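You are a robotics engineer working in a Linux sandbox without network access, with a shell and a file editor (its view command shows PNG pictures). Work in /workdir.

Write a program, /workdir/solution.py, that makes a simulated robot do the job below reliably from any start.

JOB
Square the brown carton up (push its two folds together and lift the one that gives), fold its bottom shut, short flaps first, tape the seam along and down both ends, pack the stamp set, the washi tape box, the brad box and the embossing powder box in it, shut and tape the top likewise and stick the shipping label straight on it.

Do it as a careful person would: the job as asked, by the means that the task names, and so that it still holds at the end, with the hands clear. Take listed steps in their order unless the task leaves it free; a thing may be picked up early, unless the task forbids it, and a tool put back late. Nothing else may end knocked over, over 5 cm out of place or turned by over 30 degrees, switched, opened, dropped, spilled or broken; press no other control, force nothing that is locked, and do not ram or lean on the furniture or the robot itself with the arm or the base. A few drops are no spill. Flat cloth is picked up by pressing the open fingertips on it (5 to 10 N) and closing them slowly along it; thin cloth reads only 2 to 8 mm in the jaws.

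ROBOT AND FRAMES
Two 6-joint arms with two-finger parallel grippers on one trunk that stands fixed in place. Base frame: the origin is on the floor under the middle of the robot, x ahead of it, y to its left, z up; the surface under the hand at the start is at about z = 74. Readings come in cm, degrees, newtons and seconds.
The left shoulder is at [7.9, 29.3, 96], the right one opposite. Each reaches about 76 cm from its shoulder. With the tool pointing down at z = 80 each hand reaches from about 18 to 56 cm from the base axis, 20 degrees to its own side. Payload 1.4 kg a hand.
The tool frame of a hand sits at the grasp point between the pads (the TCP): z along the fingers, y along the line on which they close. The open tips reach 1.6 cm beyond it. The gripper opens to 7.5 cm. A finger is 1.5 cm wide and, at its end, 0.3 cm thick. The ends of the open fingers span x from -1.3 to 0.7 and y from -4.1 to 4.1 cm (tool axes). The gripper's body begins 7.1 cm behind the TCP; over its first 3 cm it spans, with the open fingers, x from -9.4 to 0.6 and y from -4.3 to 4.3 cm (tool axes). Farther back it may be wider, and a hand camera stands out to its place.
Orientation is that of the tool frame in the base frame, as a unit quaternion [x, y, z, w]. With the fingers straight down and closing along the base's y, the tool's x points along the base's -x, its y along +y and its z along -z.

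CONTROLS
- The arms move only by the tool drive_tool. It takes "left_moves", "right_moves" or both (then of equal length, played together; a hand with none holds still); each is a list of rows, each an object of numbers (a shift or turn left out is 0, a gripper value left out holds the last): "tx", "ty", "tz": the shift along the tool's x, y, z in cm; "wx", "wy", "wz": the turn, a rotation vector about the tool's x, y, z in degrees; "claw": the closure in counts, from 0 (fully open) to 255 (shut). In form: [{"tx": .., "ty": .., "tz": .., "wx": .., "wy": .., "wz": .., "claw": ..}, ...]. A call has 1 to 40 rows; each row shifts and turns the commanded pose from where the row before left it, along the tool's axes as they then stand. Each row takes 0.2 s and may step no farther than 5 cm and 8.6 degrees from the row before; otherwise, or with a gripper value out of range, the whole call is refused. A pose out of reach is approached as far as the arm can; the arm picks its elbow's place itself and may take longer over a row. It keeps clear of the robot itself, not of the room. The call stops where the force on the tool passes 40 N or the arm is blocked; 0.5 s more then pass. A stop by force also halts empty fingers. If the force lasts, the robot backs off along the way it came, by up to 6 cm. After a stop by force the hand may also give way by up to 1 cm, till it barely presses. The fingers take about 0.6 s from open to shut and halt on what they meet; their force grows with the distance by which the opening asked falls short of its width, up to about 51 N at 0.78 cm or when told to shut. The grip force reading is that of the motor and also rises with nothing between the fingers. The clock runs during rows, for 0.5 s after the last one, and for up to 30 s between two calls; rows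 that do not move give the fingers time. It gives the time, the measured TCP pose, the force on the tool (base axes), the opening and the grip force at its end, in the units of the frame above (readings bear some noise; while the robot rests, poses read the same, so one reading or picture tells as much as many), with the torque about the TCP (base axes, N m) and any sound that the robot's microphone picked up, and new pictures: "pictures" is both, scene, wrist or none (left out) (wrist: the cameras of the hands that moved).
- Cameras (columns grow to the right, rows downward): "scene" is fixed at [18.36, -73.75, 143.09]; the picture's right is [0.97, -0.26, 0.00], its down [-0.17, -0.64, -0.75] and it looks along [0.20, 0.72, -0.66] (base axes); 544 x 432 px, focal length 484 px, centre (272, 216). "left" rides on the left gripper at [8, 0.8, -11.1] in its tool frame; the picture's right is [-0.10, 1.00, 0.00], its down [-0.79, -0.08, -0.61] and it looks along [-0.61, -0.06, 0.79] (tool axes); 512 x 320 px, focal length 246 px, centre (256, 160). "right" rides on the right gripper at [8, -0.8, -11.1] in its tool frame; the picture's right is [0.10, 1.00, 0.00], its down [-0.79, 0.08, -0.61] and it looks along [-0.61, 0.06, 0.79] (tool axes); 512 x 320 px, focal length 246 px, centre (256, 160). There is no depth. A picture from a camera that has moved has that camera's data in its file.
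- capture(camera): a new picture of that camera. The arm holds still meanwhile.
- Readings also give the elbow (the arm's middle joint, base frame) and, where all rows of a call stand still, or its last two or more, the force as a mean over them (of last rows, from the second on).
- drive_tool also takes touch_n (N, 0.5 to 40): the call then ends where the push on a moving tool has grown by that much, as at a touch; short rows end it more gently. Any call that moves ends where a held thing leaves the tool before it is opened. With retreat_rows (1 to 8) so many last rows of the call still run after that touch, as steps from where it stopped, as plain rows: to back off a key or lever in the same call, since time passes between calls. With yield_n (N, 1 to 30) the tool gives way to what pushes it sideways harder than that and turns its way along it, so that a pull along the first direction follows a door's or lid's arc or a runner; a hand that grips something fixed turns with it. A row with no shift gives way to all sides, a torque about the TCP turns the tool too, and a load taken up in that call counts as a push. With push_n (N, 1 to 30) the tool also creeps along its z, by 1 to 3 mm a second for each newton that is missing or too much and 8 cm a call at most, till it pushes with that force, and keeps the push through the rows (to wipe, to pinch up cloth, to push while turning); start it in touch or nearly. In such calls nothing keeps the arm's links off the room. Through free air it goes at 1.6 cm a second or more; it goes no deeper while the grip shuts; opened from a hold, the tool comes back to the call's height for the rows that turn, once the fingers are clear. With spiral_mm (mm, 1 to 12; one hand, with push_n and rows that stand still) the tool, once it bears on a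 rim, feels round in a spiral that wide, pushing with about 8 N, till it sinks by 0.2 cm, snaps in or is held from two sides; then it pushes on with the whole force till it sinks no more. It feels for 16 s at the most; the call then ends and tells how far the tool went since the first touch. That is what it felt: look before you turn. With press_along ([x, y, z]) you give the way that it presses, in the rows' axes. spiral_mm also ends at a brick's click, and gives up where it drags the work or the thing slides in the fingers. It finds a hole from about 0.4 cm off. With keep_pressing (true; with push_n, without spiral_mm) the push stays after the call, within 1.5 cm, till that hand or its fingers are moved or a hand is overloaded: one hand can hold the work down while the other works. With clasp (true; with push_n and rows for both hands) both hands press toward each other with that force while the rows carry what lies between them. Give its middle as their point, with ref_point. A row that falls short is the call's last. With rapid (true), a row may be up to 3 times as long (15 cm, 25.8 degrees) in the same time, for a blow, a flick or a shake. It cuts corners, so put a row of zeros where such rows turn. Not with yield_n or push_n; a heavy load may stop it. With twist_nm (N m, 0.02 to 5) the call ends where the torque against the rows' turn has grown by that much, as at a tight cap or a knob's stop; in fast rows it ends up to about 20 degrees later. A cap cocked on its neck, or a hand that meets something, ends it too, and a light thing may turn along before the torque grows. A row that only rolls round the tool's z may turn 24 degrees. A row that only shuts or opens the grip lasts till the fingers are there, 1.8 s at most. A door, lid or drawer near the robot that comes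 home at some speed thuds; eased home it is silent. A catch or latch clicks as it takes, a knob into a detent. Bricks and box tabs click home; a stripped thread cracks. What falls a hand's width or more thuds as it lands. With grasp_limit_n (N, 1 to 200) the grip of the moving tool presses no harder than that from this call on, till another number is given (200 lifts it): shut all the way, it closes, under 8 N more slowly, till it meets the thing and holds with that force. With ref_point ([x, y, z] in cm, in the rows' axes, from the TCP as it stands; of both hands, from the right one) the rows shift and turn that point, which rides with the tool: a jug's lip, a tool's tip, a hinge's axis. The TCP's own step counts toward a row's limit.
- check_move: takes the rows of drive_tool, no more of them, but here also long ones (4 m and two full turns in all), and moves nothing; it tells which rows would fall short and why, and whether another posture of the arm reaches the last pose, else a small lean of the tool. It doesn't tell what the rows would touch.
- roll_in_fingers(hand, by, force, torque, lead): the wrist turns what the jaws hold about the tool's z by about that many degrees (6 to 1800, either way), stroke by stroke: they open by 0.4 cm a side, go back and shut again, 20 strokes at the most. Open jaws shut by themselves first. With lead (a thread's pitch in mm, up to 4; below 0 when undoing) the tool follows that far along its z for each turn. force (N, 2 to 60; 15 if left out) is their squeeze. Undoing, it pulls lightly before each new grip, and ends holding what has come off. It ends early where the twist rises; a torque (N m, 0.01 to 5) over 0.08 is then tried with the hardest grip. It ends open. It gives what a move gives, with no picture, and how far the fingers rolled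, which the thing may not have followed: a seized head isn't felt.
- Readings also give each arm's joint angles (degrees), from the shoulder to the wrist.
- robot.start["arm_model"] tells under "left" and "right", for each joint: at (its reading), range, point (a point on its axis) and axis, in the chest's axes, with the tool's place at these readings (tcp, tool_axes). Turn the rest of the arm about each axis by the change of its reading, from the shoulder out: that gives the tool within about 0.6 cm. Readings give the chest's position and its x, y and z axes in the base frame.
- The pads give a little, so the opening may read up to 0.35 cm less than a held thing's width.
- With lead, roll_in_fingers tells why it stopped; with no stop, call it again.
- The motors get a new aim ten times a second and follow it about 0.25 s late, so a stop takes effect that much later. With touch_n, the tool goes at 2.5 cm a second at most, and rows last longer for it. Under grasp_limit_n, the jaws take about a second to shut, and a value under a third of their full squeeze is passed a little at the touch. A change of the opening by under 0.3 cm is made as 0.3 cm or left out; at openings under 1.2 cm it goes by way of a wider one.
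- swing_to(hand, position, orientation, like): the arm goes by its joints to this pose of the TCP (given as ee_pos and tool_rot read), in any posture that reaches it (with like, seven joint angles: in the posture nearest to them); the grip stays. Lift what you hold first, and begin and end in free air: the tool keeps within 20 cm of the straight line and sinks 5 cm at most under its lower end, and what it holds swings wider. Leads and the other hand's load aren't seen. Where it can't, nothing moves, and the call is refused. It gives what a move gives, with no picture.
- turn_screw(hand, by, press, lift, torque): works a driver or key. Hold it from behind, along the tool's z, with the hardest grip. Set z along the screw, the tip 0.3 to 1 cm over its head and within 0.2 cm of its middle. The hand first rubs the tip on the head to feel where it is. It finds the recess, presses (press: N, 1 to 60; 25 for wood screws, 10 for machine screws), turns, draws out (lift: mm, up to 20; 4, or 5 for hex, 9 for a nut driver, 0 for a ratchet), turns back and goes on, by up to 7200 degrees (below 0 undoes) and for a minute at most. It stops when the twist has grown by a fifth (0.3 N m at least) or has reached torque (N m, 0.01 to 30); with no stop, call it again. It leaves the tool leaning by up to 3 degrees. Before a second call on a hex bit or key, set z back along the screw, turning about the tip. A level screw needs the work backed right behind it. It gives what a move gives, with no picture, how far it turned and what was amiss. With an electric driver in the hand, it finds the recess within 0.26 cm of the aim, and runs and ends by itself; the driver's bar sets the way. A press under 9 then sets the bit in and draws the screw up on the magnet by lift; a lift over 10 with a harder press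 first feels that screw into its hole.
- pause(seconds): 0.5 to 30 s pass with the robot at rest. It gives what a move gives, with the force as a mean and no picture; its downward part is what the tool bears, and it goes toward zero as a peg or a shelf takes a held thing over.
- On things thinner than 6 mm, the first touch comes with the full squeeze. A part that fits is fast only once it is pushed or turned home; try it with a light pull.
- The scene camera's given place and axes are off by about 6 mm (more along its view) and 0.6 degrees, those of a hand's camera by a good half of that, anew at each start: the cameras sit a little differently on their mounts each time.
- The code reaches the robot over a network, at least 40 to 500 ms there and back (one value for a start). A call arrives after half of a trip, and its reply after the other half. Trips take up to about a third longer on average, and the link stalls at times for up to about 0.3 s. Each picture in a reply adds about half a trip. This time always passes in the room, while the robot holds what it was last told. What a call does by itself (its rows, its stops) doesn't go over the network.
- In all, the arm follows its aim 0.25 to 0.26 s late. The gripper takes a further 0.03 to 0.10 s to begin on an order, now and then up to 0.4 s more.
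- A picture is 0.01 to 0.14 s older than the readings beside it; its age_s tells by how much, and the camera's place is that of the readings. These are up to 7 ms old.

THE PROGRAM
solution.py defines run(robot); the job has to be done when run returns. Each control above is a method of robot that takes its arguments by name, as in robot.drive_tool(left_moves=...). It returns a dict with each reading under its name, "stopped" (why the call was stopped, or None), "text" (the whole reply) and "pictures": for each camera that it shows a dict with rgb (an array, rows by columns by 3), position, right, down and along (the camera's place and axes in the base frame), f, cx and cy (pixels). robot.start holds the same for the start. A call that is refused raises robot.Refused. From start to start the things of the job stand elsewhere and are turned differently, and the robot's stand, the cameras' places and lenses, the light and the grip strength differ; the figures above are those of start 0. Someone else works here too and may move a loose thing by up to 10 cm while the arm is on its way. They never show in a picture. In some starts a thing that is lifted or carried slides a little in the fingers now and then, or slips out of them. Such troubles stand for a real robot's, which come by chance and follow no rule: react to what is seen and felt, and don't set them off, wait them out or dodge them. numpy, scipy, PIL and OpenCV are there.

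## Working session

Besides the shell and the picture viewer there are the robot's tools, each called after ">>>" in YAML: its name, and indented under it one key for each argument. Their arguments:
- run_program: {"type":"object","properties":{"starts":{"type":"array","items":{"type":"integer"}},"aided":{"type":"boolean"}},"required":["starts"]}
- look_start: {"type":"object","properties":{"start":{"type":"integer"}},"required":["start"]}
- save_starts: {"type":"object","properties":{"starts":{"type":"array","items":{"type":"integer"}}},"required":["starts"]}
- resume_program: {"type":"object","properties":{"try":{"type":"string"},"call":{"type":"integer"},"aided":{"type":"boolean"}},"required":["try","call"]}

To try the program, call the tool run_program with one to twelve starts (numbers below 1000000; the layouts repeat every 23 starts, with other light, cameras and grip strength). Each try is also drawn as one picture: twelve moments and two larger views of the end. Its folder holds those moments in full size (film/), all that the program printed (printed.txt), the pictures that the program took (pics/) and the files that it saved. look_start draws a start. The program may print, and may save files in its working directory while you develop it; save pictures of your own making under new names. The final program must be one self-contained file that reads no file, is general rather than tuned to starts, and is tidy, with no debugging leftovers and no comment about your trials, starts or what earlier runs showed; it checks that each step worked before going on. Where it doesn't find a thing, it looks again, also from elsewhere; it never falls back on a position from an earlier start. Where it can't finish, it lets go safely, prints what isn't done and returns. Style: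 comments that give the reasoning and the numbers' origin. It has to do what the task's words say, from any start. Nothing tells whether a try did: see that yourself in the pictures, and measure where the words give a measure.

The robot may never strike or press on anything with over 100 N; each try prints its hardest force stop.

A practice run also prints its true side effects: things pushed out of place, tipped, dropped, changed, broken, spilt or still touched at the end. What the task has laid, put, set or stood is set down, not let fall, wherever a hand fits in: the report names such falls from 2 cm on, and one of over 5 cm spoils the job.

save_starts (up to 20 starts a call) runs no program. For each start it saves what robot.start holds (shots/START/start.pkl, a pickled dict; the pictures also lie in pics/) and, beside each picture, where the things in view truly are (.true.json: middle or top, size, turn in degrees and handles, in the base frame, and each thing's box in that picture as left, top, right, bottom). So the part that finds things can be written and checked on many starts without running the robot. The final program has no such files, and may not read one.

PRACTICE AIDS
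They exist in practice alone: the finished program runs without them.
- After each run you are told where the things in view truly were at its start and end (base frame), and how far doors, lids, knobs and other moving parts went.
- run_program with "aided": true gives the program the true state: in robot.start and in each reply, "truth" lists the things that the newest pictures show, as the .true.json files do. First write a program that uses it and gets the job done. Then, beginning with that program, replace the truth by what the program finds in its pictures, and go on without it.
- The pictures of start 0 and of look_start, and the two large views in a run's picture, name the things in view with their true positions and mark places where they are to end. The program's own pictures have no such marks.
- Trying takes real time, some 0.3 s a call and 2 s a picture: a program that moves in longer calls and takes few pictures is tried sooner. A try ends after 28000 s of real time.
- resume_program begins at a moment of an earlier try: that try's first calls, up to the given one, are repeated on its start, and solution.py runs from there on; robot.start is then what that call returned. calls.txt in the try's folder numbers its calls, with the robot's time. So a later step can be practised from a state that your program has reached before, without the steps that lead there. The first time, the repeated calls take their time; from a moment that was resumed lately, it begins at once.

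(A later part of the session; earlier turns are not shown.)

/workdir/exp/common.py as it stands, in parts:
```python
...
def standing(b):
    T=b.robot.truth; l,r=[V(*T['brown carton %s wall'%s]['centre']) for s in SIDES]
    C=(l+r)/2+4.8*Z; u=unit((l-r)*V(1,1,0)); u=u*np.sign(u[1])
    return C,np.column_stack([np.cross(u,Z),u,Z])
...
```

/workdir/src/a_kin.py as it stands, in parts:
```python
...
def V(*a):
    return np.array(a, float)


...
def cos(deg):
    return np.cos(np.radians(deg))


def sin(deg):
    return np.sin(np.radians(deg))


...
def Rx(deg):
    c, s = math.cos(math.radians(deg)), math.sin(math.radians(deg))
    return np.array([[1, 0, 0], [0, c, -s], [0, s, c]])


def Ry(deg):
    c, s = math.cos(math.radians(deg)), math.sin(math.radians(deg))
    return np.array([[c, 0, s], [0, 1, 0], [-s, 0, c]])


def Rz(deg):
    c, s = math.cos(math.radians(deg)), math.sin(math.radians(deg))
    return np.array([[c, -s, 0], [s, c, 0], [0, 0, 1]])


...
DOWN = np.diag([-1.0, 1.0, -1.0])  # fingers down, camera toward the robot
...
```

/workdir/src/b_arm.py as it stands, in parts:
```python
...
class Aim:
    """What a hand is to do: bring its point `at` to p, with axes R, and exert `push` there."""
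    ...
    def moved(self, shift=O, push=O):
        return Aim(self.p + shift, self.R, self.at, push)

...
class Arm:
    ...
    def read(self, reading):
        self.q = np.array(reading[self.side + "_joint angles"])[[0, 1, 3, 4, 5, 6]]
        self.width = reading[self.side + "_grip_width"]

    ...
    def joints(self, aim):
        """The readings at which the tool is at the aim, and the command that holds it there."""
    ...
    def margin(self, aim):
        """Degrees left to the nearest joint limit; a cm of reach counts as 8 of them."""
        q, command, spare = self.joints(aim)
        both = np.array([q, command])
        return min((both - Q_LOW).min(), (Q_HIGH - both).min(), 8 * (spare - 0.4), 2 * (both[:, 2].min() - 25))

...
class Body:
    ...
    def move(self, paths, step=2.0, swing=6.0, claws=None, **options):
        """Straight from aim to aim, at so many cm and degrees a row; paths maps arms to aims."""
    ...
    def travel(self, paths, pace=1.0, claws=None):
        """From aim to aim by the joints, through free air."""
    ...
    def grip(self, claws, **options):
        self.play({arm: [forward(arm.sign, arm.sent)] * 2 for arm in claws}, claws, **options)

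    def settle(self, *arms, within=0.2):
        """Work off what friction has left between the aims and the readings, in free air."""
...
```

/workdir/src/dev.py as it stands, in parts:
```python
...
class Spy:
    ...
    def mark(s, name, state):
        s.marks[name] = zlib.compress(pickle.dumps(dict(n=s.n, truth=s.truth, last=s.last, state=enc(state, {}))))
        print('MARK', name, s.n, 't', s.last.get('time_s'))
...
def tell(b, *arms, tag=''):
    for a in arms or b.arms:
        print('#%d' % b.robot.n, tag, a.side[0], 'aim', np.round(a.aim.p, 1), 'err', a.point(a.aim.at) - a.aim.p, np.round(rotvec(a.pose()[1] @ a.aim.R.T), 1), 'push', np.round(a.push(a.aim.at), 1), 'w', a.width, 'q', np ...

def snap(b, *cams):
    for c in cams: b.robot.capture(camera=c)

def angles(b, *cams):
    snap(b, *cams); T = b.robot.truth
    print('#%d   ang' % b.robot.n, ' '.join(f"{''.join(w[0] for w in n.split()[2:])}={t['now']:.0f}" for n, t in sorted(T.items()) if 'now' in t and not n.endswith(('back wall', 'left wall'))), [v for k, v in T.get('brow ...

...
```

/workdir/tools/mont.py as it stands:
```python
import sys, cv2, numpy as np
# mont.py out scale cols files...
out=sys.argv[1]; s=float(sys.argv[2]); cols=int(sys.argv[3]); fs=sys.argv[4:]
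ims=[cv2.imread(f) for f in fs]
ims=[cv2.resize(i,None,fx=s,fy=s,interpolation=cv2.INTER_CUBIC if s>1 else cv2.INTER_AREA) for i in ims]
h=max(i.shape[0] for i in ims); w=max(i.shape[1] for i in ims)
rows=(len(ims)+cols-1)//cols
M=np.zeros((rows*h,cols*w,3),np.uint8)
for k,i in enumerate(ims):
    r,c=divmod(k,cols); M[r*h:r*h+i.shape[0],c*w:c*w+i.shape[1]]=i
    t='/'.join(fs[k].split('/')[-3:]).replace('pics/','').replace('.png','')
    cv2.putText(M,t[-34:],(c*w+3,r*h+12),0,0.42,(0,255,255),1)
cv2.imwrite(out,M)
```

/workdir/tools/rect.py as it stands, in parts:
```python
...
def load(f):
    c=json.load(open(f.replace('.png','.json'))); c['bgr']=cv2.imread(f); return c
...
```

```bash
cd /workdir && cat src/dev.py && cat exp/common.py && cat exp/e12.py && cat tools/build.py tools/dry.py tools/out.sh tools/crop.py
```

```text
# ------------------------------------------------------------------ dev only
import pickle, base64, zlib, traceback, time
np.set_printoptions(precision=2, suppress=True, linewidth=200)
RESUME = None
CAL = None

def enc(o, memo):
    if isinstance(o, Spy): return ('__spy__',)
    if isinstance(o, (list, tuple)) and not hasattr(o, '_fields'): return type(o)(enc(x, memo) for x in o)
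    if isinstance(o, dict): return {k: enc(v, memo) for k, v in o.items()}
    if type(o).__name__ in globals() and globals()[type(o).__name__] is type(o) and hasattr(o, '__dict__'):
        if id(o) in memo: return ('__ref__', id(o))
        memo[id(o)] = 1
        return ('__obj__', id(o), type(o).__name__, enc({k: v for k, v in o.__dict__.items() if not k.startswith('_')}, memo))
    return o

def dec(o, memo, spy):
    if isinstance(o, tuple) and len(o) and isinstance(o[0], str):
        if o[0] == '__spy__': return spy
        if o[0] == '__ref__': return memo[o[1]]
        if o[0] == '__obj__':
            memo[o[1]] = x = object.__new__(globals()[o[2]]); x.__dict__.update(dec(o[3], memo, spy)); return x
    if isinstance(o, (list, tuple)): return type(o)(dec(x, memo, spy) for x in o)
    if isinstance(o, dict): return {k: dec(v, memo, spy) for k, v in o.items()}
    return o

class Spy:
    def __init__(s, robot):
        s.r = robot; s.start = robot.start; s.Refused = robot.Refused; s.n = 0; s.truth = {}; s.marks = {}; s.log = []; s.last = {}
        s.take(robot.start, 'start')
    def take(s, r, tag):
        if 'left_ee_pos' in r: s.last = {k: v for k, v in r.items() if k not in ('pictures', 'truth', 'text')}
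        for t in r.get('truth') or []: s.truth[t['name']] = t
        if r.get('pictures'):
            pics = {k: dict(v, rgb=cv2.imencode('.png', v['rgb'])[1]) for k, v in r['pictures'].items()}
            s.log.append(dict(n=s.n, tag=tag, pictures=pics, truth=r.get('truth'), last=s.last))
        if r.get('stopped') or 'short' in r.get('text', '') or 'sound' in r.get('text', '') or 'heard' in r.get('text', ''):
            print('   >>#%d' % s.n, [l[:230] for l in r['text'].split('\n') if not l.startswith(('left_', 'right_', 'chest', 'time_s', 'right joints', 'left joints', 'pictures', 'stops so'))])
        return r
    def __getattr__(s, name):
        f = getattr(s.r, name)
        def call(**k):
            r = f(**k); s.n += 1
            return s.take(r, k.get('camera', name))
        return call
    def mark(s, name, state):
        s.marks[name] = zlib.compress(pickle.dumps(dict(n=s.n, truth=s.truth, last=s.last, state=enc(state, {}))))
        print('MARK', name, s.n, 't', s.last.get('time_s'))
    def resume(s):
        d = pickle.loads(zlib.decompress(base64.b64decode(RESUME))); s.n, s.truth, s.last = d['n'], d['truth'], d['last']
        return dec(d['state'], {}, s)
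    def save(s):
        pickle.dump(s.marks, open('marks.pkl', 'wb')); pickle.dump(s.log, open('log.pkl', 'wb'))

def tell(b, *arms, tag=''):
    for a in arms or b.arms:
        print('#%d' % b.robot.n, tag, a.side[0], 'aim', np.round(a.aim.p, 1), 'err', a.point(a.aim.at) - a.aim.p, np.round(rotvec(a.pose()[1] @ a.aim.R.T), 1), 'push', np.round(a.push(a.aim.at), 1), 'w', a.width, 'q', np.round(a.q).astype(int))

def snap(b, *cams):
    for c in cams: b.robot.capture(camera=c)

def angles(b, *cams):
    snap(b, *cams); T = b.robot.truth
    print('#%d   ang' % b.robot.n, ' '.join(f"{''.join(w[0] for w in n.split()[2:])}={t['now']:.0f}" for n, t in sorted(T.items()) if 'now' in t and not n.endswith(('back wall', 'left wall'))), [v for k, v in T.get('brown carton', {}).items() if k in ('centre', 'yaw', 'tilt')])

def run(robot):
    spy = Spy(robot); b = None
    try:
        b = spy.resume() if RESUME else begin(spy)
        main(b)
    except Exception:
        print(traceback.format_exc()[-700:])
        for c in ('scene', 'left', 'right'): robot.capture(camera=c)
    finally:
        print(' ' * 1500)
        spy.save()

CAL13 = dict(left=[-0.01, -0.3, 1.18, 4.31, -0.23, -1.44, 0.42, -1.06, 0.0, 2.13, -0.26, -0.65, 0.01, 0.31, -0.09, -0.12, 0.24, -0.33],
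 right=[-0.67, 1.7, 0.36, -6.15, -0.88, 1.88, -0.19, -2.0, -0.01, -3.01, -0.25, -0.1, 0.25, -0.13, -0.06, -0.1, 0.18, 0.11])
def begin(spy):
    b = Body(spy)
    for a in b.arms: a.error = V(*CAL13[a.side]); a.rest()
    return b
def scene(b):
    T=b.robot.truth; B=[Box(T[n]['centre'],Rz(T[n]['yaw']),T[n]['size']) for n in ('stamp set','washi tape box','brad box','embossing powder box')]
    g=V(*T['red tape gun']['centre']); G=Rz(T['red tape gun']['yaw'])
    B+=[Box(g+G@V(-9,-1.7,-.4),G,(12.6,2.4,3.2)),Box(g+G@V(3.8,.9,0),G,(9.6,9.6,5.6)),Box(g+G@V(12,-3,0),G,(6.5,6,5.6))]
    return B
def carton(b):
    c=b.robot.truth['brown carton']; return V(*c['centre'][:2],74),Rz(c['yaw']+90)

def square(b,tl=30,tr=25,over=124):
    L,R=b.arms
    b.travel({L:Aim(V(32,18,96),DOWN),R:Aim(V(34,-28,96),DOWN)}); snap(b,'right','left')
    C,G=carton(b); e,d=G[:,0],-G[:,1]; B=scene(b)
    def fold(th): return C+10*d+.35*Z+14*(cos(th)*d+sin(th)*Z)
    plans={}
    for a,P,tilt,h in ((L,C-10*d+.35*Z,tl,.35),(R,fold(2),tr,.84)):
        best=None
        for off in (0,1,-1,2,-2,3,-3):
            for pitch in (0,10,20,30):
                Rt=frame(-Z+a.sign*np.tan(np.radians(tilt))*d+np.tan(np.radians(pitch))*e,-e)
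                w=max(0,h/abs(Rt[2,1])-.6); w=w if w>.25 else 0
                aim=Aim(P+off*e,Rt,V(-.3 if pitch==0 else .4,-a.sign*(w/2+.3),1.6))
                c=a.clearance(aim.moved(-a.sign*.7*d),B,w); m=a.margin(aim.moved(O,a.sign*15*d))
                sc=min(c,1.5)+min(m,10)/5-.05*abs(off)-pitch/100
                if best is None or sc>best[0]: best=(sc,aim,w,off,pitch,c,m)
        plans[a]=best; print(a.side,np.round(best[2:],2))
    aL,aR=plans[L][1],plans[R][1]
    b.travel({L:aL.moved(-.7*d+8*Z),R:aR.moved(.7*d+8*Z)},claws={a:p[2]+.05*(p[2]>0) for a,p in plans.items()})
    b.move({L:aL.moved(-.7*d+Z),R:aR.moved(.7*d+Z)}); b.settle(L,R); tell(b)
    b.move({L:aL.moved(-.7*d,-4*Z),R:aR.moved(.7*d,-4*Z)},step=.5); tell(b); snap(b,'left','right')
    u=unit((aR.p-aL.p)*V(1,1,0))
    b.move({L:[aL.moved(O,F*u-4*Z) for F in (5,15)],R:[aR.moved(O,-F*u-3*Z) for F in (5,15)]},step=.4); tell(b); snap(b,'left','right')
    b.move({L:aL.moved(O,15*u-4*Z),R:aR.moved(fold(12)-fold(2),-15*u+1.3*Z)},step=.5); tell(b); angles(b,'right')
    if b.robot.truth['brown carton right wall']['now']<3: raise Trouble('flat')
    eL,eR=(aL.p-C)@e,(aR.p-C)@e
    b.sq=dict(C=C,G=G,aL=aL,aR=aR,eL=eL,eR=eR)
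    go(b,*[pair(b,th,F,0,down=3) for th,F in ((20,12),(30,9),(45,6),(60,4))],pair(b,72,2,0,down=1.5),step=1.2)
    go(b,pair(b,80,1.5,.5,2),pair(b,88,1,1,2,12),step=1.2)
def pair(b,th,F,k=1,phi=0,lean=0,down=0):
    C,G,aL,aR,eL,eR=[b.sq[n] for n in 'C G aL aR eL eR'.split()]
    C1,G1=V(37,-14,74),np.eye(3)
    Gk=G@turn(k*rotvec(G.T@G1)); Ck=C+k*(C1-C); e,d=Gk[:,0],-Gk[:,1]
    foot=Ck+10*d+.35*Z
    pl=foot+20*(-cos(phi)*d+sin(phi)*Z)+eL*e; pr=foot+14*(cos(th-phi)*d+sin(th-phi)*Z)+eR*e
    v=unit(pr-pl); T=Gk@G.T
    return Aim(pl,turn(-lean*e)@T@aL.R,aL.at,F*v*(V(1,1,0) if down else 1)-down*Z),Aim(pr,T@aR.R,aR.at,-F*v)
def go(b,*ps,**k):
    b.move({b.left:[p[0] for p in ps],b.right:[p[1] for p in ps]},**k); angles(b,'right')
def overbend(b,over=150):
    go(b,*[pair(b,t,1.5,1,2+.6*(t-88),12) for t in (100,112,124,136,over)],step=1.2); snap(b,'scene'); tell(b)
    go(b,*[pair(b,t,1,1,max(0,2+.6*(t-100)),12) for t in (136,124,112,100)],step=1.2)
    p=pair(b,84,0,1,0,12)
    go(b,pair(b,92,0,1,0,12),(p[0].moved(Y+.5*Z),p[1].moved(-Y+Z)),step=1)
def clamp(b,C,G,pitch,gap,F,w=None):
    L,R=b.arms
    return {a:Aim(C+G@V(0,a.sign*(10.35+gap),0),G@Ry(-pitch)@Rx(-a.sign*al)@Rz(-90)@DOWN,V(x,0,1.6),-a.sign*F*G[:,1]) for a,al,x in ((L,62,-1.1),(R,40,.6))}
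TBL=Box(V(50,-20,69),np.eye(3),(120,150,10))
def hold(a,C,G,cfg,t=0,gap=0,F=0):
    s,al,p0,up=cfg
    return Aim(C+G@Ry(t)@V(0,0,up)+G@V(0,a.sign*(10.35+gap),0),G@Ry(t-p0)@Rx(-a.sign*al)@Rz(a.sign*90*s)@DOWN,V(.6,0,1.6) if s>0 else V(-1.1,0,1.6) if s<0 else V(0,-.3*a.sign,1.6),-a.sign*F*G[:,1])
def pickcfg(a,keys,B,p0min=55):
    best=[]
    for s,als in ((0,(35,45)),):
        for al in als:
            for p0 in range(p0min,80,5):
                cfg=(s,al,p0,0); aims=[hold(a,C,G,cfg,t,gap) for C,G,t,gap in keys]
                m=min(a.margin(x) for x in aims)
                if m>0: c=min(a.clearance(x,B,0) for x in aims); best.append((min(m,12)/4+min(c,2.5),cfg,m,c))
    best=max(best); print(a.side,best); return best[1]
def turn90(b,C,G,C1,G1,sg=1,F=7):
    L,R=b.arms; B=scene(b)+[TBL]; zt=74+15.5
    keys=[(C,G,0,2.5),(C,G,0,0),(V(*C1[:2],zt),G1,sg*45,0),(C1,G1,sg*90,0),(C1,G1,sg*90,2.5)]
    cfg={a:pickcfg(a,keys,B) for a in b.arms}
    def H(C,G,t=0,gap=0,F=0): return {a:hold(a,C,G,cfg[a],sg*t,gap,F) for a in b.arms}
    b.travel(H(C+7*Z,G,0,4),claws={L:0,R:0})
    b.move(H(C,G,0,2)); b.settle(L,R); angles(b,'scene')
    b.move(H(C,G),step=.7); b.move(H(C,G,0,0,F),step=.5); tell(b); angles(b,'left','right')
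    b.move(H(C+3*Z,G,0,0,F),step=1)
    for t in (15,45,70):
        k=min(1,t/45); b.move(H(V(*(C+k*(C1-C))[:2],zt),G@turn(k*rotvec(G.T@G1)),t,0,F),step=1.2,swing=4); angles(b,'scene')
    b.move(H(C1+1.5*Z,G1,90,0,F),step=1,swing=4); tell(b); angles(b,'scene')
    b.move(H(C1-.2*Z,G1,90,0,F),step=.5)
    b.move(H(C1-.2*Z,G1,90,0,0),step=.7); b.move(H(C1,G1,90,2.5,0),step=.7); angles(b,'scene')
    b.move(H(C1+6*Z,G1,90,4,0))
def standing(b):
    T=b.robot.truth; l,r=[V(*T['brown carton %s wall'%s]['centre']) for s in SIDES]
    C=(l+r)/2+4.8*Z; u=unit((l-r)*V(1,1,0)); u=u*np.sign(u[1])
    return C,np.column_stack([np.cross(u,Z),u,Z])
def shorts(b,C,G,deep=4):
    def H(i,z,al): return {a:Aim(C+G@V(-3,a.sign*(10-i),z),G@Rx(-a.sign*al)@DOWN) for a in b.arms}
    def path(*ps): return {a:[H(*p)[a] for p in ps] for a in b.arms}
    b.travel(H(-3,5,30),claws={a:0 for a in b.arms}); b.settle(*b.arms)
    b.move(path((0,5,30),(2,4.5,25),(3.5,2.8,15),(4,.5,8)),step=1); angles(b,'scene')
    b.move(path((3.2,-2,3),(2.4,-deep,0)),step=1); tell(b); angles(b,'left','right')
    b.move(path((3.5,-1,3),(4,4,15),(0,8,30)),step=1.5); angles(b,'scene')
def longs(b,C,G):
    L,R=b.arms
    def H(i,z,y=1.2,F=0): return {a:Aim(C+G@V(a.sign*(7-i),a.sign*y,z),G@Rx(-a.sign*42)@DOWN,push=-F*Z) for a in b.arms}
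    def path(*ps): return {a:[H(*p)[a] for p in ps] for a in b.arms}
    b.move({L:[H(-2.5,9,10)[L],H(-2.5,6)[L]],R:[H(-8,9,10)[R],H(-7,6)[R]]}); b.settle(L,R); angles(b,'scene')
    b.move({L:H(-1,6)[L],R:H(-2,6)[R]},step=1)
    b.move(path((2,5.3),(3.8,3.6),(4.5,1.5),(4.5,.2)),step=1); angles(b,'scene')
    b.move(H(4.5,.2,1.2,3),step=.5); tell(b); angles(b,'left','right')
    b.move(path((4.5,.2),(4.5,5,3),(4.5,8,9)),step=1.5); angles(b,'scene')
def main(b):
    L,R=b.arms
    C,G=standing(b)
    b.move({a:Aim(C+G@V(-3,a.sign*10,9),G@Rx(-a.sign*35)@DOWN) for a in b.arms})
    longs(b,C,G); b.robot.mark('longs',b)
    b.travel({R:Aim(V(34,-30,97),DOWN)})
    C,G=standing(b)
    a=Aim(C+G@V(0,6,.7),G@Rx(-30)@Rz(-90)@DOWN)
    b.travel({L:a.moved(7*Z)},claws={L:7.5}); b.settle(L)
    b.move({L:[a.moved(),a.moved(O,-5*Z)]},step=1); tell(b,L); angles(b,'scene','left','right')
    b.robot.mark('held',b)
# build.py exp/eN.py [run[:start] mark]
import sys,pickle,base64,glob,zlib,os
s=''.join(open(f).read() for f in sorted(glob.glob('src/[a-z]_*.py')))+open('src/dev.py').read()+open('exp/common.py').read()+open(sys.argv[1]).read()
if len(sys.argv)>2:
    r=sys.argv[2].split(':'); d=glob.glob(f'runs/{int(r[0]):03d}_start'+(r[1] if len(r)>1 else '*'))[0]
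    m=pickle.load(open(d+'/marks.pkl','rb'))[sys.argv[3]]
    s=s.replace('RESUME = None','RESUME = %r'%base64.b64encode(m).decode())
    print('resume',d,pickle.loads(zlib.decompress(m))['n'])
open('solution.py','w').write(s)
# dry run of solution.py with perfect following
import sys,pickle,json,os,glob
sys.path.insert(0,'/workdir'); os.makedirs('/tmp/dry',exist_ok=True); os.chdir('/tmp/dry')
import solution as S, numpy as np
n=sys.argv[1]
class Fake:
    class Refused(Exception): pass
    def __init__(s):
        s.start=pickle.load(open(f'/workdir/shots/{n}/start.pkl','rb')); T={}
        for f in glob.glob(f'/workdir/shots/{n}/pics/*.true.json'):
            for t in json.load(open(f))['things']: T[t['name']]=t
        T.setdefault('red tape gun',dict(name='red tape gun',centre=[42.4,-41.9,76.9],yaw=10))
        T['brown carton right wall']=dict(name='brown carton right wall',now=90)
        s.start['truth']=list(T.values()); s.d=dict(s.start); s.d['text']=''; s.d['stopped']=None; s.d.pop('pictures')
        if S.RESUME:
            d=pickle.loads(S.zlib.decompress(S.base64.b64decode(S.RESUME))); s.d.update(d['last']); s.d['truth']=[]; s.start=s.d
            b=S.dec(d['state'],{},None); b=getattr(b,'body',b)
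            for a in b.arms: s.d[a.side+'_joint angles']=list(np.insert(a.sent,2,0))
        s.P={h:S.forward(g,np.delete(s.d[h+'_joint angles'],2)) for h,g in (('left',1),('right',-1))}
    def drive_tool(s,**k):
        for h,g in (('left',1),('right',-1)):
            p,R=s.P[h]; m=99
            for r in k.get(h+'_moves',[]):
                p=p+R@[r.get(a,0) for a in('tx','ty','tz')]; R=R@S.turn([r.get(a,0) for a in('wx','wy','wz')])
                q,sp=S.inverse(g,p,R); mm=min((q-S.Q_LOW).min(),(S.Q_HIGH-q).min(),8*sp)
                if mm<m: m,qq=mm,q
                if 'claw' in r: s.d[h+'_grip_width']=7.5*(1-r['claw']/255)
            if m<2: print('!! margin',h,round(m,1),np.round(qq))
            s.P[h]=p,R; s.d[h+'_joint angles']=list(np.insert(S.inverse(g,p,R)[0],2,0))
        return dict(s.d)
    def capture(s,**k): return dict(s.d)
    pause=capture
S.run(Fake())
#!/bin/bash
d=$(ls -d /workdir/runs/* | tail -1); [ -n "$1" ] && d=$(ls -d /workdir/runs/$1* | tail -1)
grep -v '^ *$' $d/printed.txt | cut -c1-${2:-190}
# crop.py run pattern cols scale x0 x1 y0 y1 [first last]
import cv2,glob,numpy as np,sys
a=sys.argv; f=sorted(glob.glob(f'/workdir/runs/{int(a[1]):03d}*/{a[2]}')); cols=int(a[3]); s=float(a[4]); x0,x1,y0,y1=map(int,a[5:9])
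if len(a)>9: f=f[int(a[9]):int(a[10]) if len(a)>10 else None]
ims=[]
for x in f:
    i=cv2.resize(cv2.imread(x)[y0:y1,x0:x1],(int((x1-x0)*s),int((y1-y0)*s)),interpolation=cv2.INTER_CUBIC if s>1 else cv2.INTER_AREA); cv2.putText(i,x.split('/')[-1][:-4],(3,12),0,.42,(0,255,255),1); ims.append(i)
while len(ims)%cols: ims.append(ims[0]*0)
cv2.imwrite('/workdir/v/a.png',np.vstack([np.hstack(ims[k:k+cols]) for k in range(0,len(ims),cols)]))
```

```bash
cd /workdir && tools/out.sh 038; ls runs/038*/pics runs/038*/film; cat runs/038*/calls.txt | tail -32
```

```text
#85   ang bbf=-1 btf=0 fbf=-1 ftf=1 lbf=100 ltf=1 rbf=99 rtf=-0 rw=89 [[28.6, -10.4, 85.9], -92.0, 90]
#88   ang bbf=9 btf=-1 fbf=63 ftf=4 lbf=100 ltf=1 rbf=99 rtf=-0 rw=87 [[28.1, -10.6, 85.9], -88.0, 90]
#89  l aim [38.4 -9.7 90.9] err [ 4.16 -0.34  2.37] [-3.5 -8.6  3.3] push [-5.1 -1.4 -6.5] w 0.0 q [36 33 83 22 60 46]
#89  r aim [ 33.3 -11.9  90.9] err [-1.61  0.81  1.55] [3.2 3.2 1.2] push [ 3.   0.3 -7. ] w 0.0 q [ 11  16 108  54  46  14]
#91   ang bbf=8 btf=-1 fbf=68 ftf=4 lbf=100 ltf=1 rbf=99 rtf=-0 rw=87 [[28.0, -10.7, 85.9], -87.0, 90]
#93   ang bbf=1 btf=-1 fbf=35 ftf=2 lbf=100 ltf=1 rbf=99 rtf=-0 rw=87 [[24.5, -13.4, 85.9], -68.0, 90]
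MARK longs 93 t 186.2
#99  l aim [29.1 -5.4 91.4] err [ 0.3  -0.07  0.5 ] [-0.3 -1.   0.2] push [-0.1 -0.8 -6.6] w 7.46 q [ 57  11 104  30  85  -8]
#102   ang bbf=-12 btf=4 fbf=34 ftf=1 lbf=99 ltf=1 rbf=98 rtf=-0 rw=87 [[24.1, -14.7, 86.0], -60.0, 90]
MARK held 102 t 197.3
runs/038_start13/film:
00_74s.png
01_81s.png
02_87s.png
03_93s.png
04_127s.png
05_136s.png
06_176s.png
07_181s.png
08_186s.png
09_197s.png
10_198s.png
11_198s.png

runs/038_start13/pics:
105_right.json
105_right.png
111_scene.json
111_scene.png
114_scene.json
114_scene.png
116_left.json
116_left.png
117_right.json
117_right.png
119_scene.json
119_scene.png
127_scene.json
127_scene.png
128_left.json
128_left.png
129_right.json
129_right.png
71 126.9 s pause
72 129.2 s drive_tool
73 129.4 s capture
74 132.7 s drive_tool
75 133.0 s capture
76 136.1 s drive_tool
77 136.3 s capture
78 167.2 s pause
79 167.4 s capture
80 169.1 s drive_tool
81 172.4 s drive_tool
82 173.3 s drive_tool
83 174.3 s drive_tool
84 175.3 s drive_tool
85 175.6 s capture
86 177.6 s drive_tool
87 180.9 s drive_tool
88 181.2 s capture
89 182.5 s drive_tool
90 182.7 s capture
91 183.1 s capture
92 186.2 s drive_tool
93 186.4 s capture
94 188.5 s drive_tool
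95 191.5 s drive_tool
96 192.4 s drive_tool
97 193.4 s drive_tool
98 194.3 s drive_tool
99 197.3 s drive_tool
100 197.5 s capture
101 197.9 s capture
102 198.3 s capture
```

```bash
cd /workdir && python tools/mont.py v/a.png 1 2 runs/038_start13/pics/111_scene.png runs/038_start13/pics/114_scene.png runs/038_start13/pics/116_left.png runs/038_start13/pics/117_right.png
```

```text
(no output)
```

View /workdir/v/a.png

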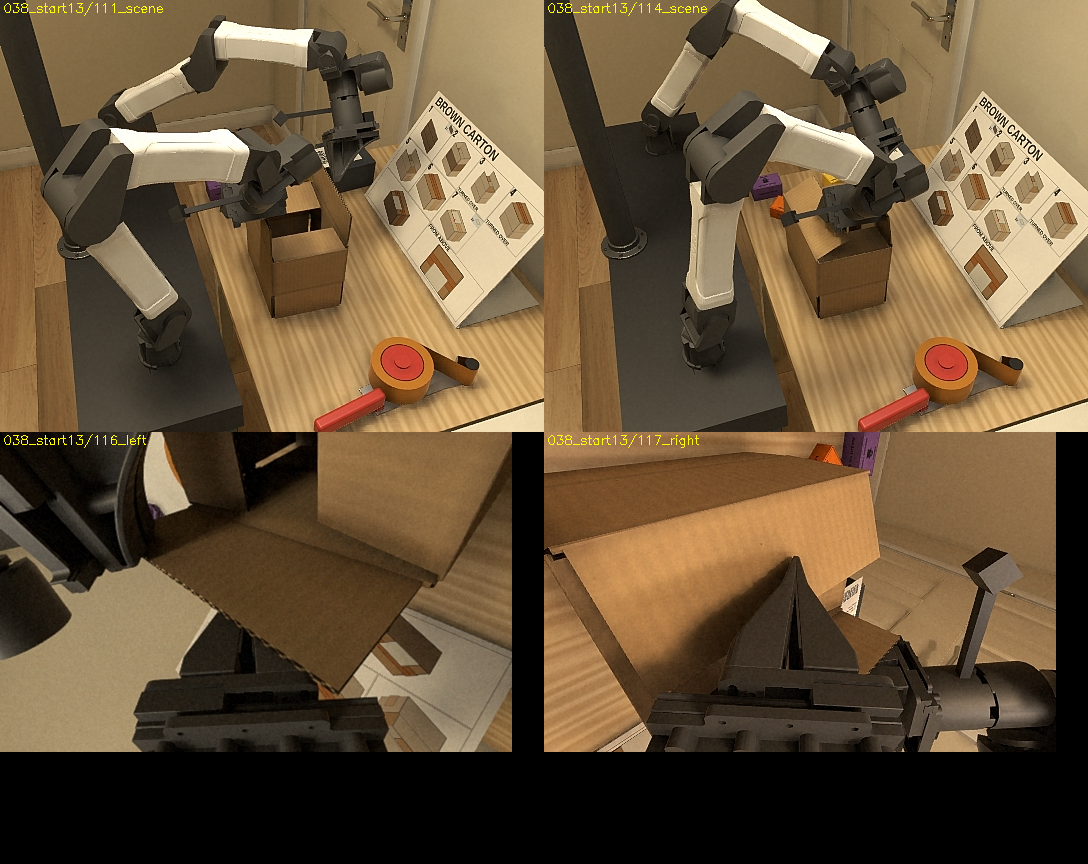

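```bash
cd /workdir
ls exp old v; cat exp/e6.py 2>/dev/null || cat old/e6.py; ls runs
```

```text
exp:
common.py
e1.py
e10.py
e11.py
e12.py
e2.py
e3.py
e4.py
e5.py
e6.py
e7.py
e8.py
e9.py

old:
arm0.py
kin.py

v:
a.png
b.png
c.png
m.png
maps.png

def main(b):
    G=rot(Z,10); g0=V(42.4,-51.9,76.9)
    grip=V(-5.8,-1.7,-0.4); TG=rot(Y,-20)@np.diag([1.,-1,-1])
    hp=g0+G@grip; R=rot(Z,8)@G@TG
    b.jgo(right=(hp+V(0,0,9),R),left=(V(30,30,98),DOWN)); b.snap('right')
    b.go(right=(hp,R),step=1.5); b.grip('right',255); b.snap('right'); b.show('gun')
    ROLLER=V(14.1,-4.8,0); COM=V(2.5,0,0)
    def gp(at,Gm,f=V(0,0,0)):
        o=at-Gm@ROLLER
        return loaded('right',(o+Gm@grip,Gm@TG),(f,at),(4.5*Z,o+Gm@COM))
    def ori(psi,m=Y):
        a=np.radians(psi); gx=-Z*np.cos(a)+m*np.sin(a); gz=np.cross(Z,m); return np.column_stack([gx,np.cross(gz,gx),gz])
    G1=rot(Z,18)
    b.go(right=gp(hp+G1@(ROLLER-grip)+15*Z,G1),step=2)
    b.snap('scene'); b.show('gun')
    c=V(*b.truth['brown carton back wall']['centre']); print(c)
    A=V(44,-24,75.25+1.2)
    b.jgo(right=gp(A+8*Z,ori(20)))
    b.jgo(left=lookat('left',V(42,8,92),A+8*Y))
    for psi,F in ((45,8),(0,10),(-30,10)):
        b.go(right=gp(A+4*Z,ori(psi)),step=2,quiet=True)
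        b.go(right=gp(A+0.5*Z,ori(psi)),step=1)
        b.go(right=gp(A,ori(psi),-F*Z),step=.5); b.snap('left'); 
        b.go(right=gp(A+8*Y,ori(psi),-F*Z+3*Y),step=1); b.snap('left')
        b.go(right=gp(A+8*Y+3*Z,ori(psi)),step=1); b.snap('left')
    b.snap('scene')
    print(list(b.truth.keys()))
003_start2
004_start2
005_start1
006_start21
007_start13
008_start16
009_start16
010_start21
011_start12
012_start12
013_start12
014_start12
015_start0
016_start16
017_start16
018_start13
018_start36
019_start13
020_start13
021_start13
022_start13
023_start13
024_start13
025_start13
026_start13
027_start13
028_start13
029_start13
030_start13
031_start13
032_start13
033_start13
034_start13
035_start13
036_start13
037_start13
038_start13
```

```bash
cd /workdir && ls runs/015_start0/pics runs/014_start12/pics runs/013_start12/pics | head -80; cat shots/0/pics/*scene.true.json | python -c "
import json,sys
d=json.load(sys.stdin)
for t in d['things']: print({k:v for k,v in t.items() if k!='box'})"; ls start0/pics
```

```text
runs/013_start12/pics:
000_left.json
000_left.png
000_right.json
000_right.png
000_scene.json
000_scene.png
003_right.json
003_right.png
006_right.json
006_right.png
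009_scene.json
009_scene.png
017_left.json
017_left.png
020_scene.json
020_scene.png
021_left.json
021_left.png
022_right.json
022_right.png

runs/014_start12/pics:
000_left.json
000_left.png
000_right.json
000_right.png
000_scene.json
000_scene.png
003_right.json
003_right.png
006_right.json
006_right.png
009_scene.json
009_scene.png
017_left.json
017_left.png
019_left.json
019_left.png
022_left.json
022_left.png
027_left.json
027_left.png
030_left.json
030_left.png
032_left.json
032_left.png
037_left.json
037_left.png
040_left.json
040_left.png
042_left.json
042_left.png
043_scene.json
043_scene.png

runs/015_start0/pics:
000_left.json
000_left.png
000_right.json
000_right.png
000_scene.json
000_scene.png
002_right.json
002_right.png
003_left.json
003_left.png
008_left.json
008_left.png
009_right.json
009_right.png
013_scene.json
013_scene.png
014_left.json
014_left.png
015_right.json
015_right.png
{'name': 'brown carton', 'centre': [32.0, -8.2, 74.2], 'size': [20.0, 9.6, 0.4], 'yaw': -81.0, 'tilt': 0, 'foot_top_z': [74.0, 74.3]}
{'name': 'stamp set', 'centre': [30.0, 6.8, 75.5], 'size': [7.8, 4.8, 3.0], 'yaw': 0.0, 'tilt': 0, 'foot_top_z': [74.0, 77.0]}
{'name': 'brown carton inside', 'top': [27.8, -8.9, 81.3], 'size': [18.8, 12.8], 'yaw': -81.0}
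{'name': 'washi tape box', 'centre': [29.7, 13.8, 75.9], 'size': [7.2, 4.6, 3.8], 'yaw': -170.0, 'tilt': 0, 'foot_top_z': [74.0, 77.8]}
{'name': 'brad box', 'centre': [50.7, 0.7, 75.2], 'size': [6.4, 4.2, 2.4], 'yaw': -5.0, 'tilt': 0, 'foot_top_z': [74.0, 76.4]}
{'name': 'embossing powder box', 'centre': [44.0, 10.8, 75.7], 'size': [6.8, 4.4, 3.4], 'yaw': 153.0, 'tilt': 0, 'foot_top_z': [74.0, 77.4]}
{'name': 'shipping label', 'centre': [56.9, 12.6, 81.5], 'size': [7.6, 11.4, 0.0], 'yaw': -93.0, 'tilt': 0, 'foot_top_z': [81.4, 81.6]}
{'name': 'brown carton left wall', 'centre': [31.5, -5.3, 74.8], 'moves': 'turns', 'axis': [-0.99, -0.16, 0.0], 'pivot': [32.6, -12.2, 74.9], 'now': 2.0, 'shut_open': [90.0, 0.0]}
{'name': 'brown carton back wall', 'centre': [34.3, -22.0, 75.1], 'moves': 'turns', 'axis': [-0.99, -0.16, 0.0], 'pivot': [35.9, -31.9, 74.9], 'now': 178.0, 'shut_open': [90.0, 0.0]}
{'name': 'brown carton front bottom flap', 'centre': [23.7, -9.6, 74.2], 'handles': [[20.5, -6.9, 74.2]], 'moves': 'turns', 'axis': [-0.16, 0.99, 0.0], 'pivot': [27.2, -9.0, 74.2], 'now': 0.0, 'shut_open': [90.0, 0.0]}
{'name': 'brown carton left bottom flap', 'centre': [23.6, -6.6, 74.8], 'handles': [[21.3, -9.2, 74.9]], 'moves': 'turns', 'axis': [0.16, -0.99, 0.03], 'pivot': [27.1, -6.0, 74.8], 'now': 0.0, 'shut_open': [90.0, 0.0]}
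{'name': 'brown carton back bottom flap', 'centre': [26.0, -23.4, 75.1], 'handles': [[23.9, -27.1, 75.1]], 'moves': 'turns', 'axis': [0.16, -0.99, 0.0], 'pivot': [29.5, -22.8, 75.1], 'now': 0.0, 'shut_open': [90.0, 0.0]}
{'name': 'brown carton front top flap', 'centre': [40.3, -6.9, 74.2], 'handles': [[42.9, -6.4, 74.2]], 'moves': 'turns', 'axis': [0.16, -0.99, 0.0], 'pivot': [36.7, -7.5, 74.2], 'now': 0.0, 'shut_open': [90.0, 0.0]}
{'name': 'brown carton left top flap', 'centre': [39.4, -4.0, 74.8], 'handles': [[42.1, -3.5, 74.8]], 'moves': 'turns', 'axis': [-0.16, 0.99, -0.03], 'pivot': [35.9, -4.5, 74.8], 'now': 0.0, 'shut_open': [90.0, 0.0]}
{'name': 'brown carton right wall', 'centre': [34.8, -25.0, 74.4], 'moves': 'turns', 'axis': [-0.99, -0.16, 0.0], 'pivot': [33.6, -18.1, 74.3], 'now': 2.0, 'shut_open': [90.0, 0.0]}
{'name': 'brown carton back top flap', 'centre': [42.6, -20.7, 75.1], 'handles': [[45.3, -20.2, 75.1]], 'moves': 'turns', 'axis': [-0.16, 0.99, 0.0], 'pivot': [39.0, -21.2, 75.1], 'now': 0.0, 'shut_open': [90.0, 0.0]}
000_left.json
000_left.png
000_right.json
000_right.png
000_scene.json
000_scene.png
```

View /workdir/start0/pics/000_scene.png

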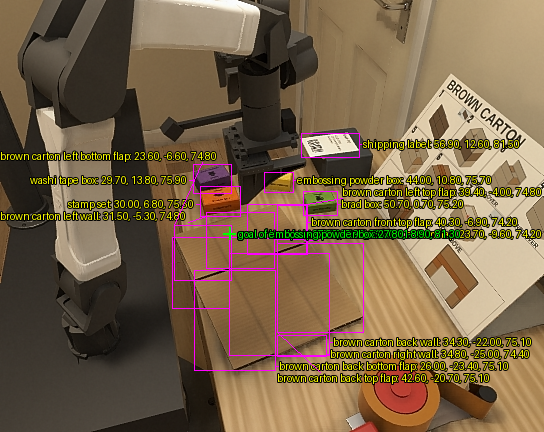

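```bash
cd /workdir && python tools/mont.py v/a.png 1.4 2 runs/014_start12/pics/003_right.png runs/014_start12/pics/019_left.png runs/014_start12/pics/030_left.png runs/014_start12/pics/040_left.png
```

```text
(no output)
```

View /workdir/v/a.png

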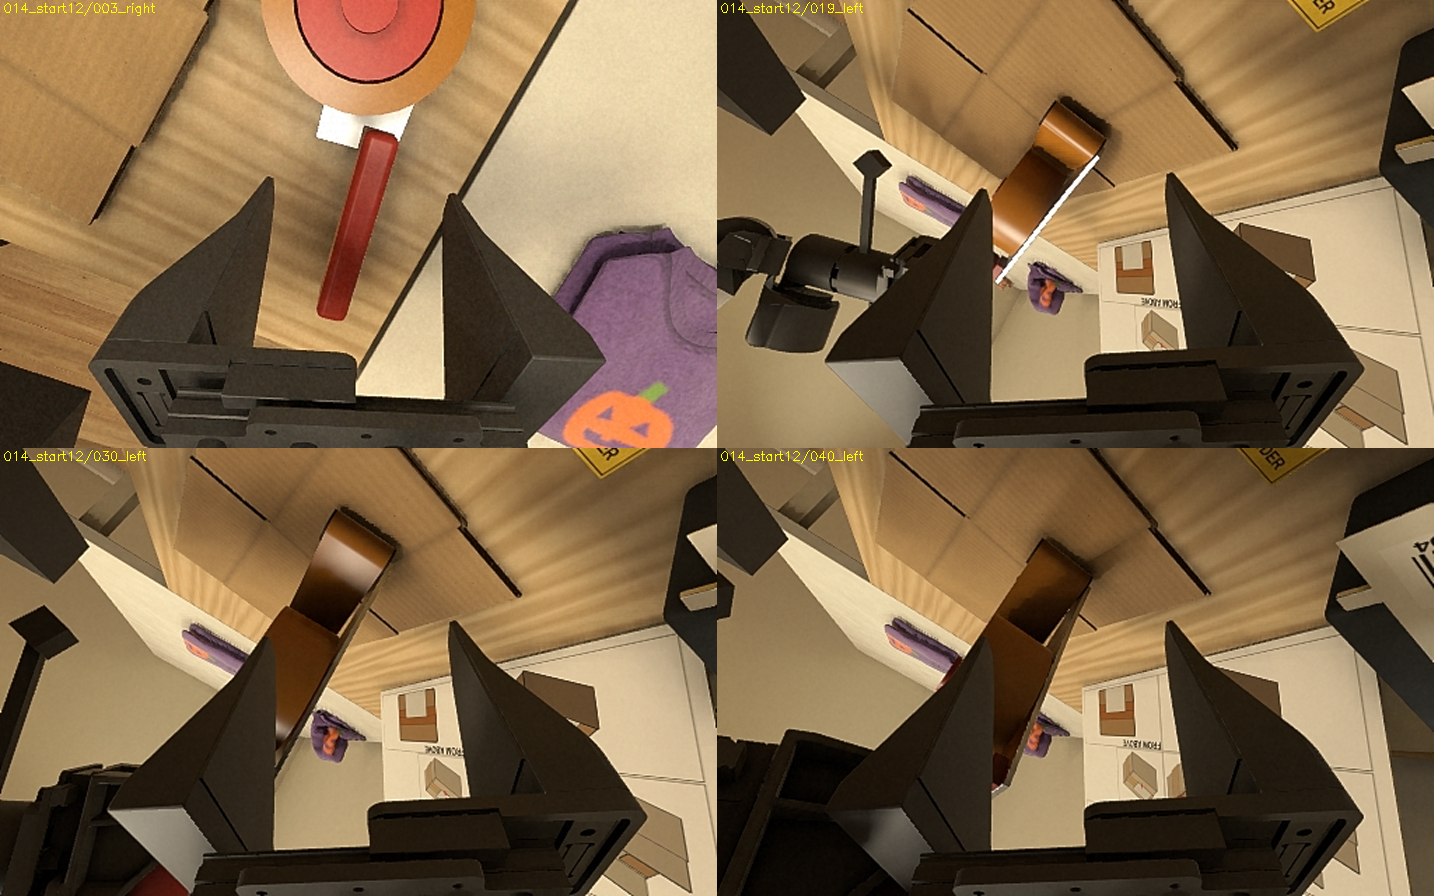

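```bash
cd /workdir && python - <<'E'
import cv2,numpy as np
a=cv2.imread('runs/038_start13/pics/111_scene.png')
g=cv2.resize(a[325:432,305:495],None,fx=4,fy=4,interpolation=cv2.INTER_CUBIC)
l=cv2.resize(a[110:300,385:544],None,fx=4,fy=4,interpolation=cv2.INTER_CUBIC)
H=max(g.shape[0],l.shape[0]); o=np.zeros((H,g.shape[1]+l.shape[1],3),np.uint8); o[:g.shape[0],:g.shape[1]]=g; o[:l.shape[0],g.shape[1]:]=l
cv2.imwrite('v/a.png',o)
E
grep -il "tape gun" runs/*/printed.txt | head; ls runs/01[0-2]*/pics | grep png | tr '\n' ' '
```

```text
runs/005_start1/printed.txt
runs/012_start12/printed.txt
runs/013_start12/printed.txt
runs/014_start12/printed.txt
000_left.png 000_right.png 000_scene.png 006_left.png 007_right.png 009_scene.png 011_scene.png 013_scene.png 015_scene.png 017_scene.png 019_scene.png 021_scene.png 023_scene.png 026_scene.png 027_left.png 028_right.png 000_left.png 000_right.png 000_scene.png 003_scene.png 004_left.png 005_right.png 000_left.png 000_right.png 000_scene.png 003_right.png 006_right.png 009_scene.png 013_left.png 014_scene.png 017_left.png 020_left.png 021_scene.png 023_left.png 024_scene.png 026_scene.png 027_left.png 028_right.png 
```

View /workdir/v/a.png

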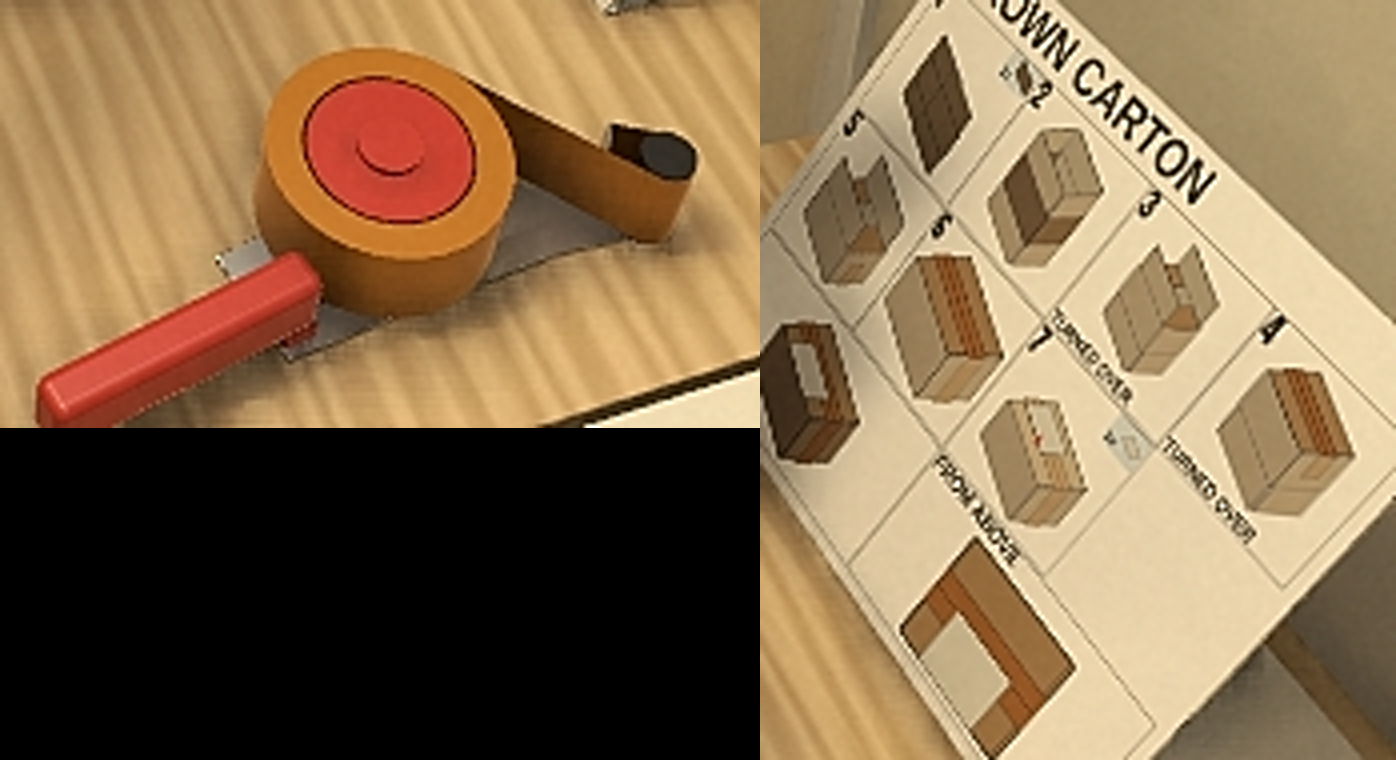

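```bash
cd /workdir && python - <<'E'
s=open('exp/common.py').read()
s=s[:s.index('def longs(')]
s+='''ROLLER=V(14.1,-4.8,0); GRIP=V(-5.8,-1.7,-.4); TG=Ry(-20)@np.diag([1.,-1,-1]); NOSE=TG.T@(ROLLER-GRIP)
def ori(psi,m=Y):
    gx=-Z*cos(psi)+m*sin(psi); gz=np.cross(Z,m); return np.column_stack([gx,np.cross(gz,gx),gz])
def gun(p,Gm,F=O): return Aim(p,Gm@TG,NOSE,F)
def longs(b,C,G,F=4):
    L,R=b.arms
    Rh=G@Rx(-20)@Rz(-90)@DOWN
    for s in (1,-1):
        def H(i,z,F=0): return Aim(C+G@V(s*(7-i),1,z),Rh,push=-F*Z)
        b.move({L:[H(-2.5,9.5),H(-2.5,5.5)]}); b.settle(L)
        b.move({L:[H(0,5.5),H(2.5,4.8),H(4.2,3.2),H(5,1.5),H(5,.2)]},step=1); angles(b,'scene')
        b.move({L:H(5,.2,F)},step=.5); tell(b,L); angles(b,'left')
        b.move({L:H(5,.2,2*F)},step=.5); tell(b,L); angles(b,'left')
        b.move({L:[H(5,.2),H(4,5),H(3,9.5)]},step=1.5); angles(b,'scene')
def takegun(b):
    L,R=b.arms; t=b.robot.truth['red tape gun']; g=V(*t['centre']); G=Rz(t['yaw'])
    a=Aim(g+G@GRIP,Rz(8)@G@TG,O); print('gun',t,R.margin(a),R.joints(a)[0])
    b.travel({R:a.moved(9*Z)},claws={R:7.5}); b.settle(R); snap(b,'right')
    b.move({R:a},step=1.5); b.settle(R); b.grip({R:0}); tell(b,R); snap(b,'right')
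    R.load=(4.5,TG.T@(V(2.5,0,0)-GRIP))
    b.move({R:a.moved(18*Z)}); snap(b,'right','scene'); print(b.robot.truth['red tape gun'])
'''
open('exp/common.py','w').write(s)
E
cat > exp/e13.py <<'E'
def main(b):
    L,R=b.arms
    C,G=standing(b)
    b.travel({R:Aim(V(34,-34,97),DOWN),L:Aim(C+G@V(3,6,10),G@Rx(-20)@Rz(-90)@DOWN)})
    longs(b,C,G); b.robot.mark('longs',b)
    C,G=standing(b)
    a=Aim(C+G@V(0,5,.3),G@Rx(-35)@Rz(-90)@DOWN)
    b.move({L:a.moved(7*Z)},claws={L:7.5}); b.settle(L)
    b.move({L:[a.moved(),a.moved(O,-7*Z)]},step=1); tell(b,L); angles(b,'scene','left','right')
    b.robot.mark('held',b)
    takegun(b)
    b.robot.mark('gun',b)
    b.travel({R:gun(C+G@V(0,-16,2),ori(25,G[:,1]))}); tell(b,R); snap(b,'scene','left','right'); print(b.robot.truth['red tape gun'])
    b.robot.mark('ready',b)
E
python tools/build.py exp/e13.py 37 shorts && python tools/dry.py 13 | grep -v ang | cut -c1-200
```

```text
resume runs/037_start13 79
!! margin left 0.6 [ 45.  49.  23.  87.  74. -43.]
!! margin right 1.7 [-6. 19. 81. 86. 91. -8.]
!! margin left 0.0 [ 45.  56.  15.  86.  74. -44.]
!! margin left 0.2 [ 45.  60.  17.  83.  75. -43.]
!! margin left 0.2 [ 45.  61.  17.  85.  74. -44.]
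!! margin left 0.2 [ 45.  61.  17.  85.  75. -43.]
!! margin left 0.0 [ 48.  59.  15.  85.  76. -41.]
#87  l aim [37.9 -9.9 90.9] err [-0.72  1.1  -2.29] [4.  2.2 0.4] push [ 0.2 -0.1  2.1] w 0.0 q [ 51  47  53  63  77 -37]
#89  l aim [37.9 -9.9 90.9] err [-1.16  1.92 -3.78] [6.7 3.8 0.5] push [ 0.2 -0.2  2.1] w 0.0 q [ 51  49  54  64  78 -37]
!! margin left 0.0 [ 49.  55.  15.  86.  75. -40.]
!! margin left 0.0 [ 53.  53.  15.  86.  77. -36.]
#96  l aim [33.9 -9.7 90.9] err [-0.52  1.27 -2.15] [ 3.8  2.2 -0. ] push [-0.  -0.2  1.8] w 0.0 q [ 55  39  67  57  78 -34]
#98  l aim [33.9 -9.7 90.9] err [-0.84  2.22 -3.55] [6.7 3.3 0.2] push [-0.2 -0.4  1.9] w 0.0 q [ 55  41  67  58  78 -34]
MARK longs 101 t 167.2
#106  l aim [36.  -5.8 91. ] err [-1.58  2.51 -3.69] [7.6 4.4 1.1] push [0.2 0.4 2.5] w 7.5 q [ 45  26  93  39  67 -39]
MARK held 109 t 167.2
gun {'name': 'red tape gun', 'centre': [42.4, -41.9, 76.9], 'size': [30.7, 12.5, 5.8], 'yaw': 10.0, 'tilt': 0, 'foot_top_z': [74.0, 79.8], 'handles': [[33.5, -45.2, 76.9]]} -8.281651577365153 [-34.67 
!! margin right 0.6 [-35.  13. 126.  34.  75. 117.]
!! margin right -11.1 [-34.  14. 125.  35.  76. 129.]
!! margin right -8.2 [-35.  13. 126.  34.  75. 126.]
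!! margin right -9.0 [-34.  14. 125.  35.  76. 127.]
!! margin right -3.8 [-34.  15. 127.  32.  76. 122.]
!! margin right -8.7 [-35.  29. 131.  14.  75. 127.]
!! margin right -7.9 [-35.  30. 132.  13.  76. 126.]
!! margin right -8.7 [-35.  29. 131.  14.  75. 127.]
!! margin right -8.7 [-35.  29. 131.  14.  75. 127.]
#119  r aim [ 37.  -44.6  76.5] err [ 0.4  -0.16  0.53] [ 0.2 -0.8 -0.3] push [ 1.  -0.1 -2.1] w 0.0 q [-35  29 131  14  75 127]
!! margin right -3.6 [-35.  26. 130.  14.  74. 122.]
{'name': 'red tape gun', 'centre': [42.4, -41.9, 76.9], 'size': [30.7, 12.5, 5.8], 'yaw': 10.0, 'tilt': 0, 'foot_top_z': [74.0, 79.8], 'handles': [[33.5, -45.2, 76.9]]}
MARK gun 123 t 167.2
#124  r aim [ 35.3 -26.8  92.7] err [ 1.85 -0.33  2.43] [-2.4 -5.9  1.6] push [-0.5  1.  -3.9] w 0.0 q [-31 -30 126  16  53  10]
{'name': 'red tape gun', 'centre': [42.4, -41.9, 76.9], 'size': [30.7, 12.5, 5.8], 'yaw': 10.0, 'tilt': 0, 'foot_top_z': [74.0, 79.8], 'handles': [[33.5, -45.2, 76.9]]}
MARK ready 127 t 167.2
                                                                                                                                                                                                        
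```

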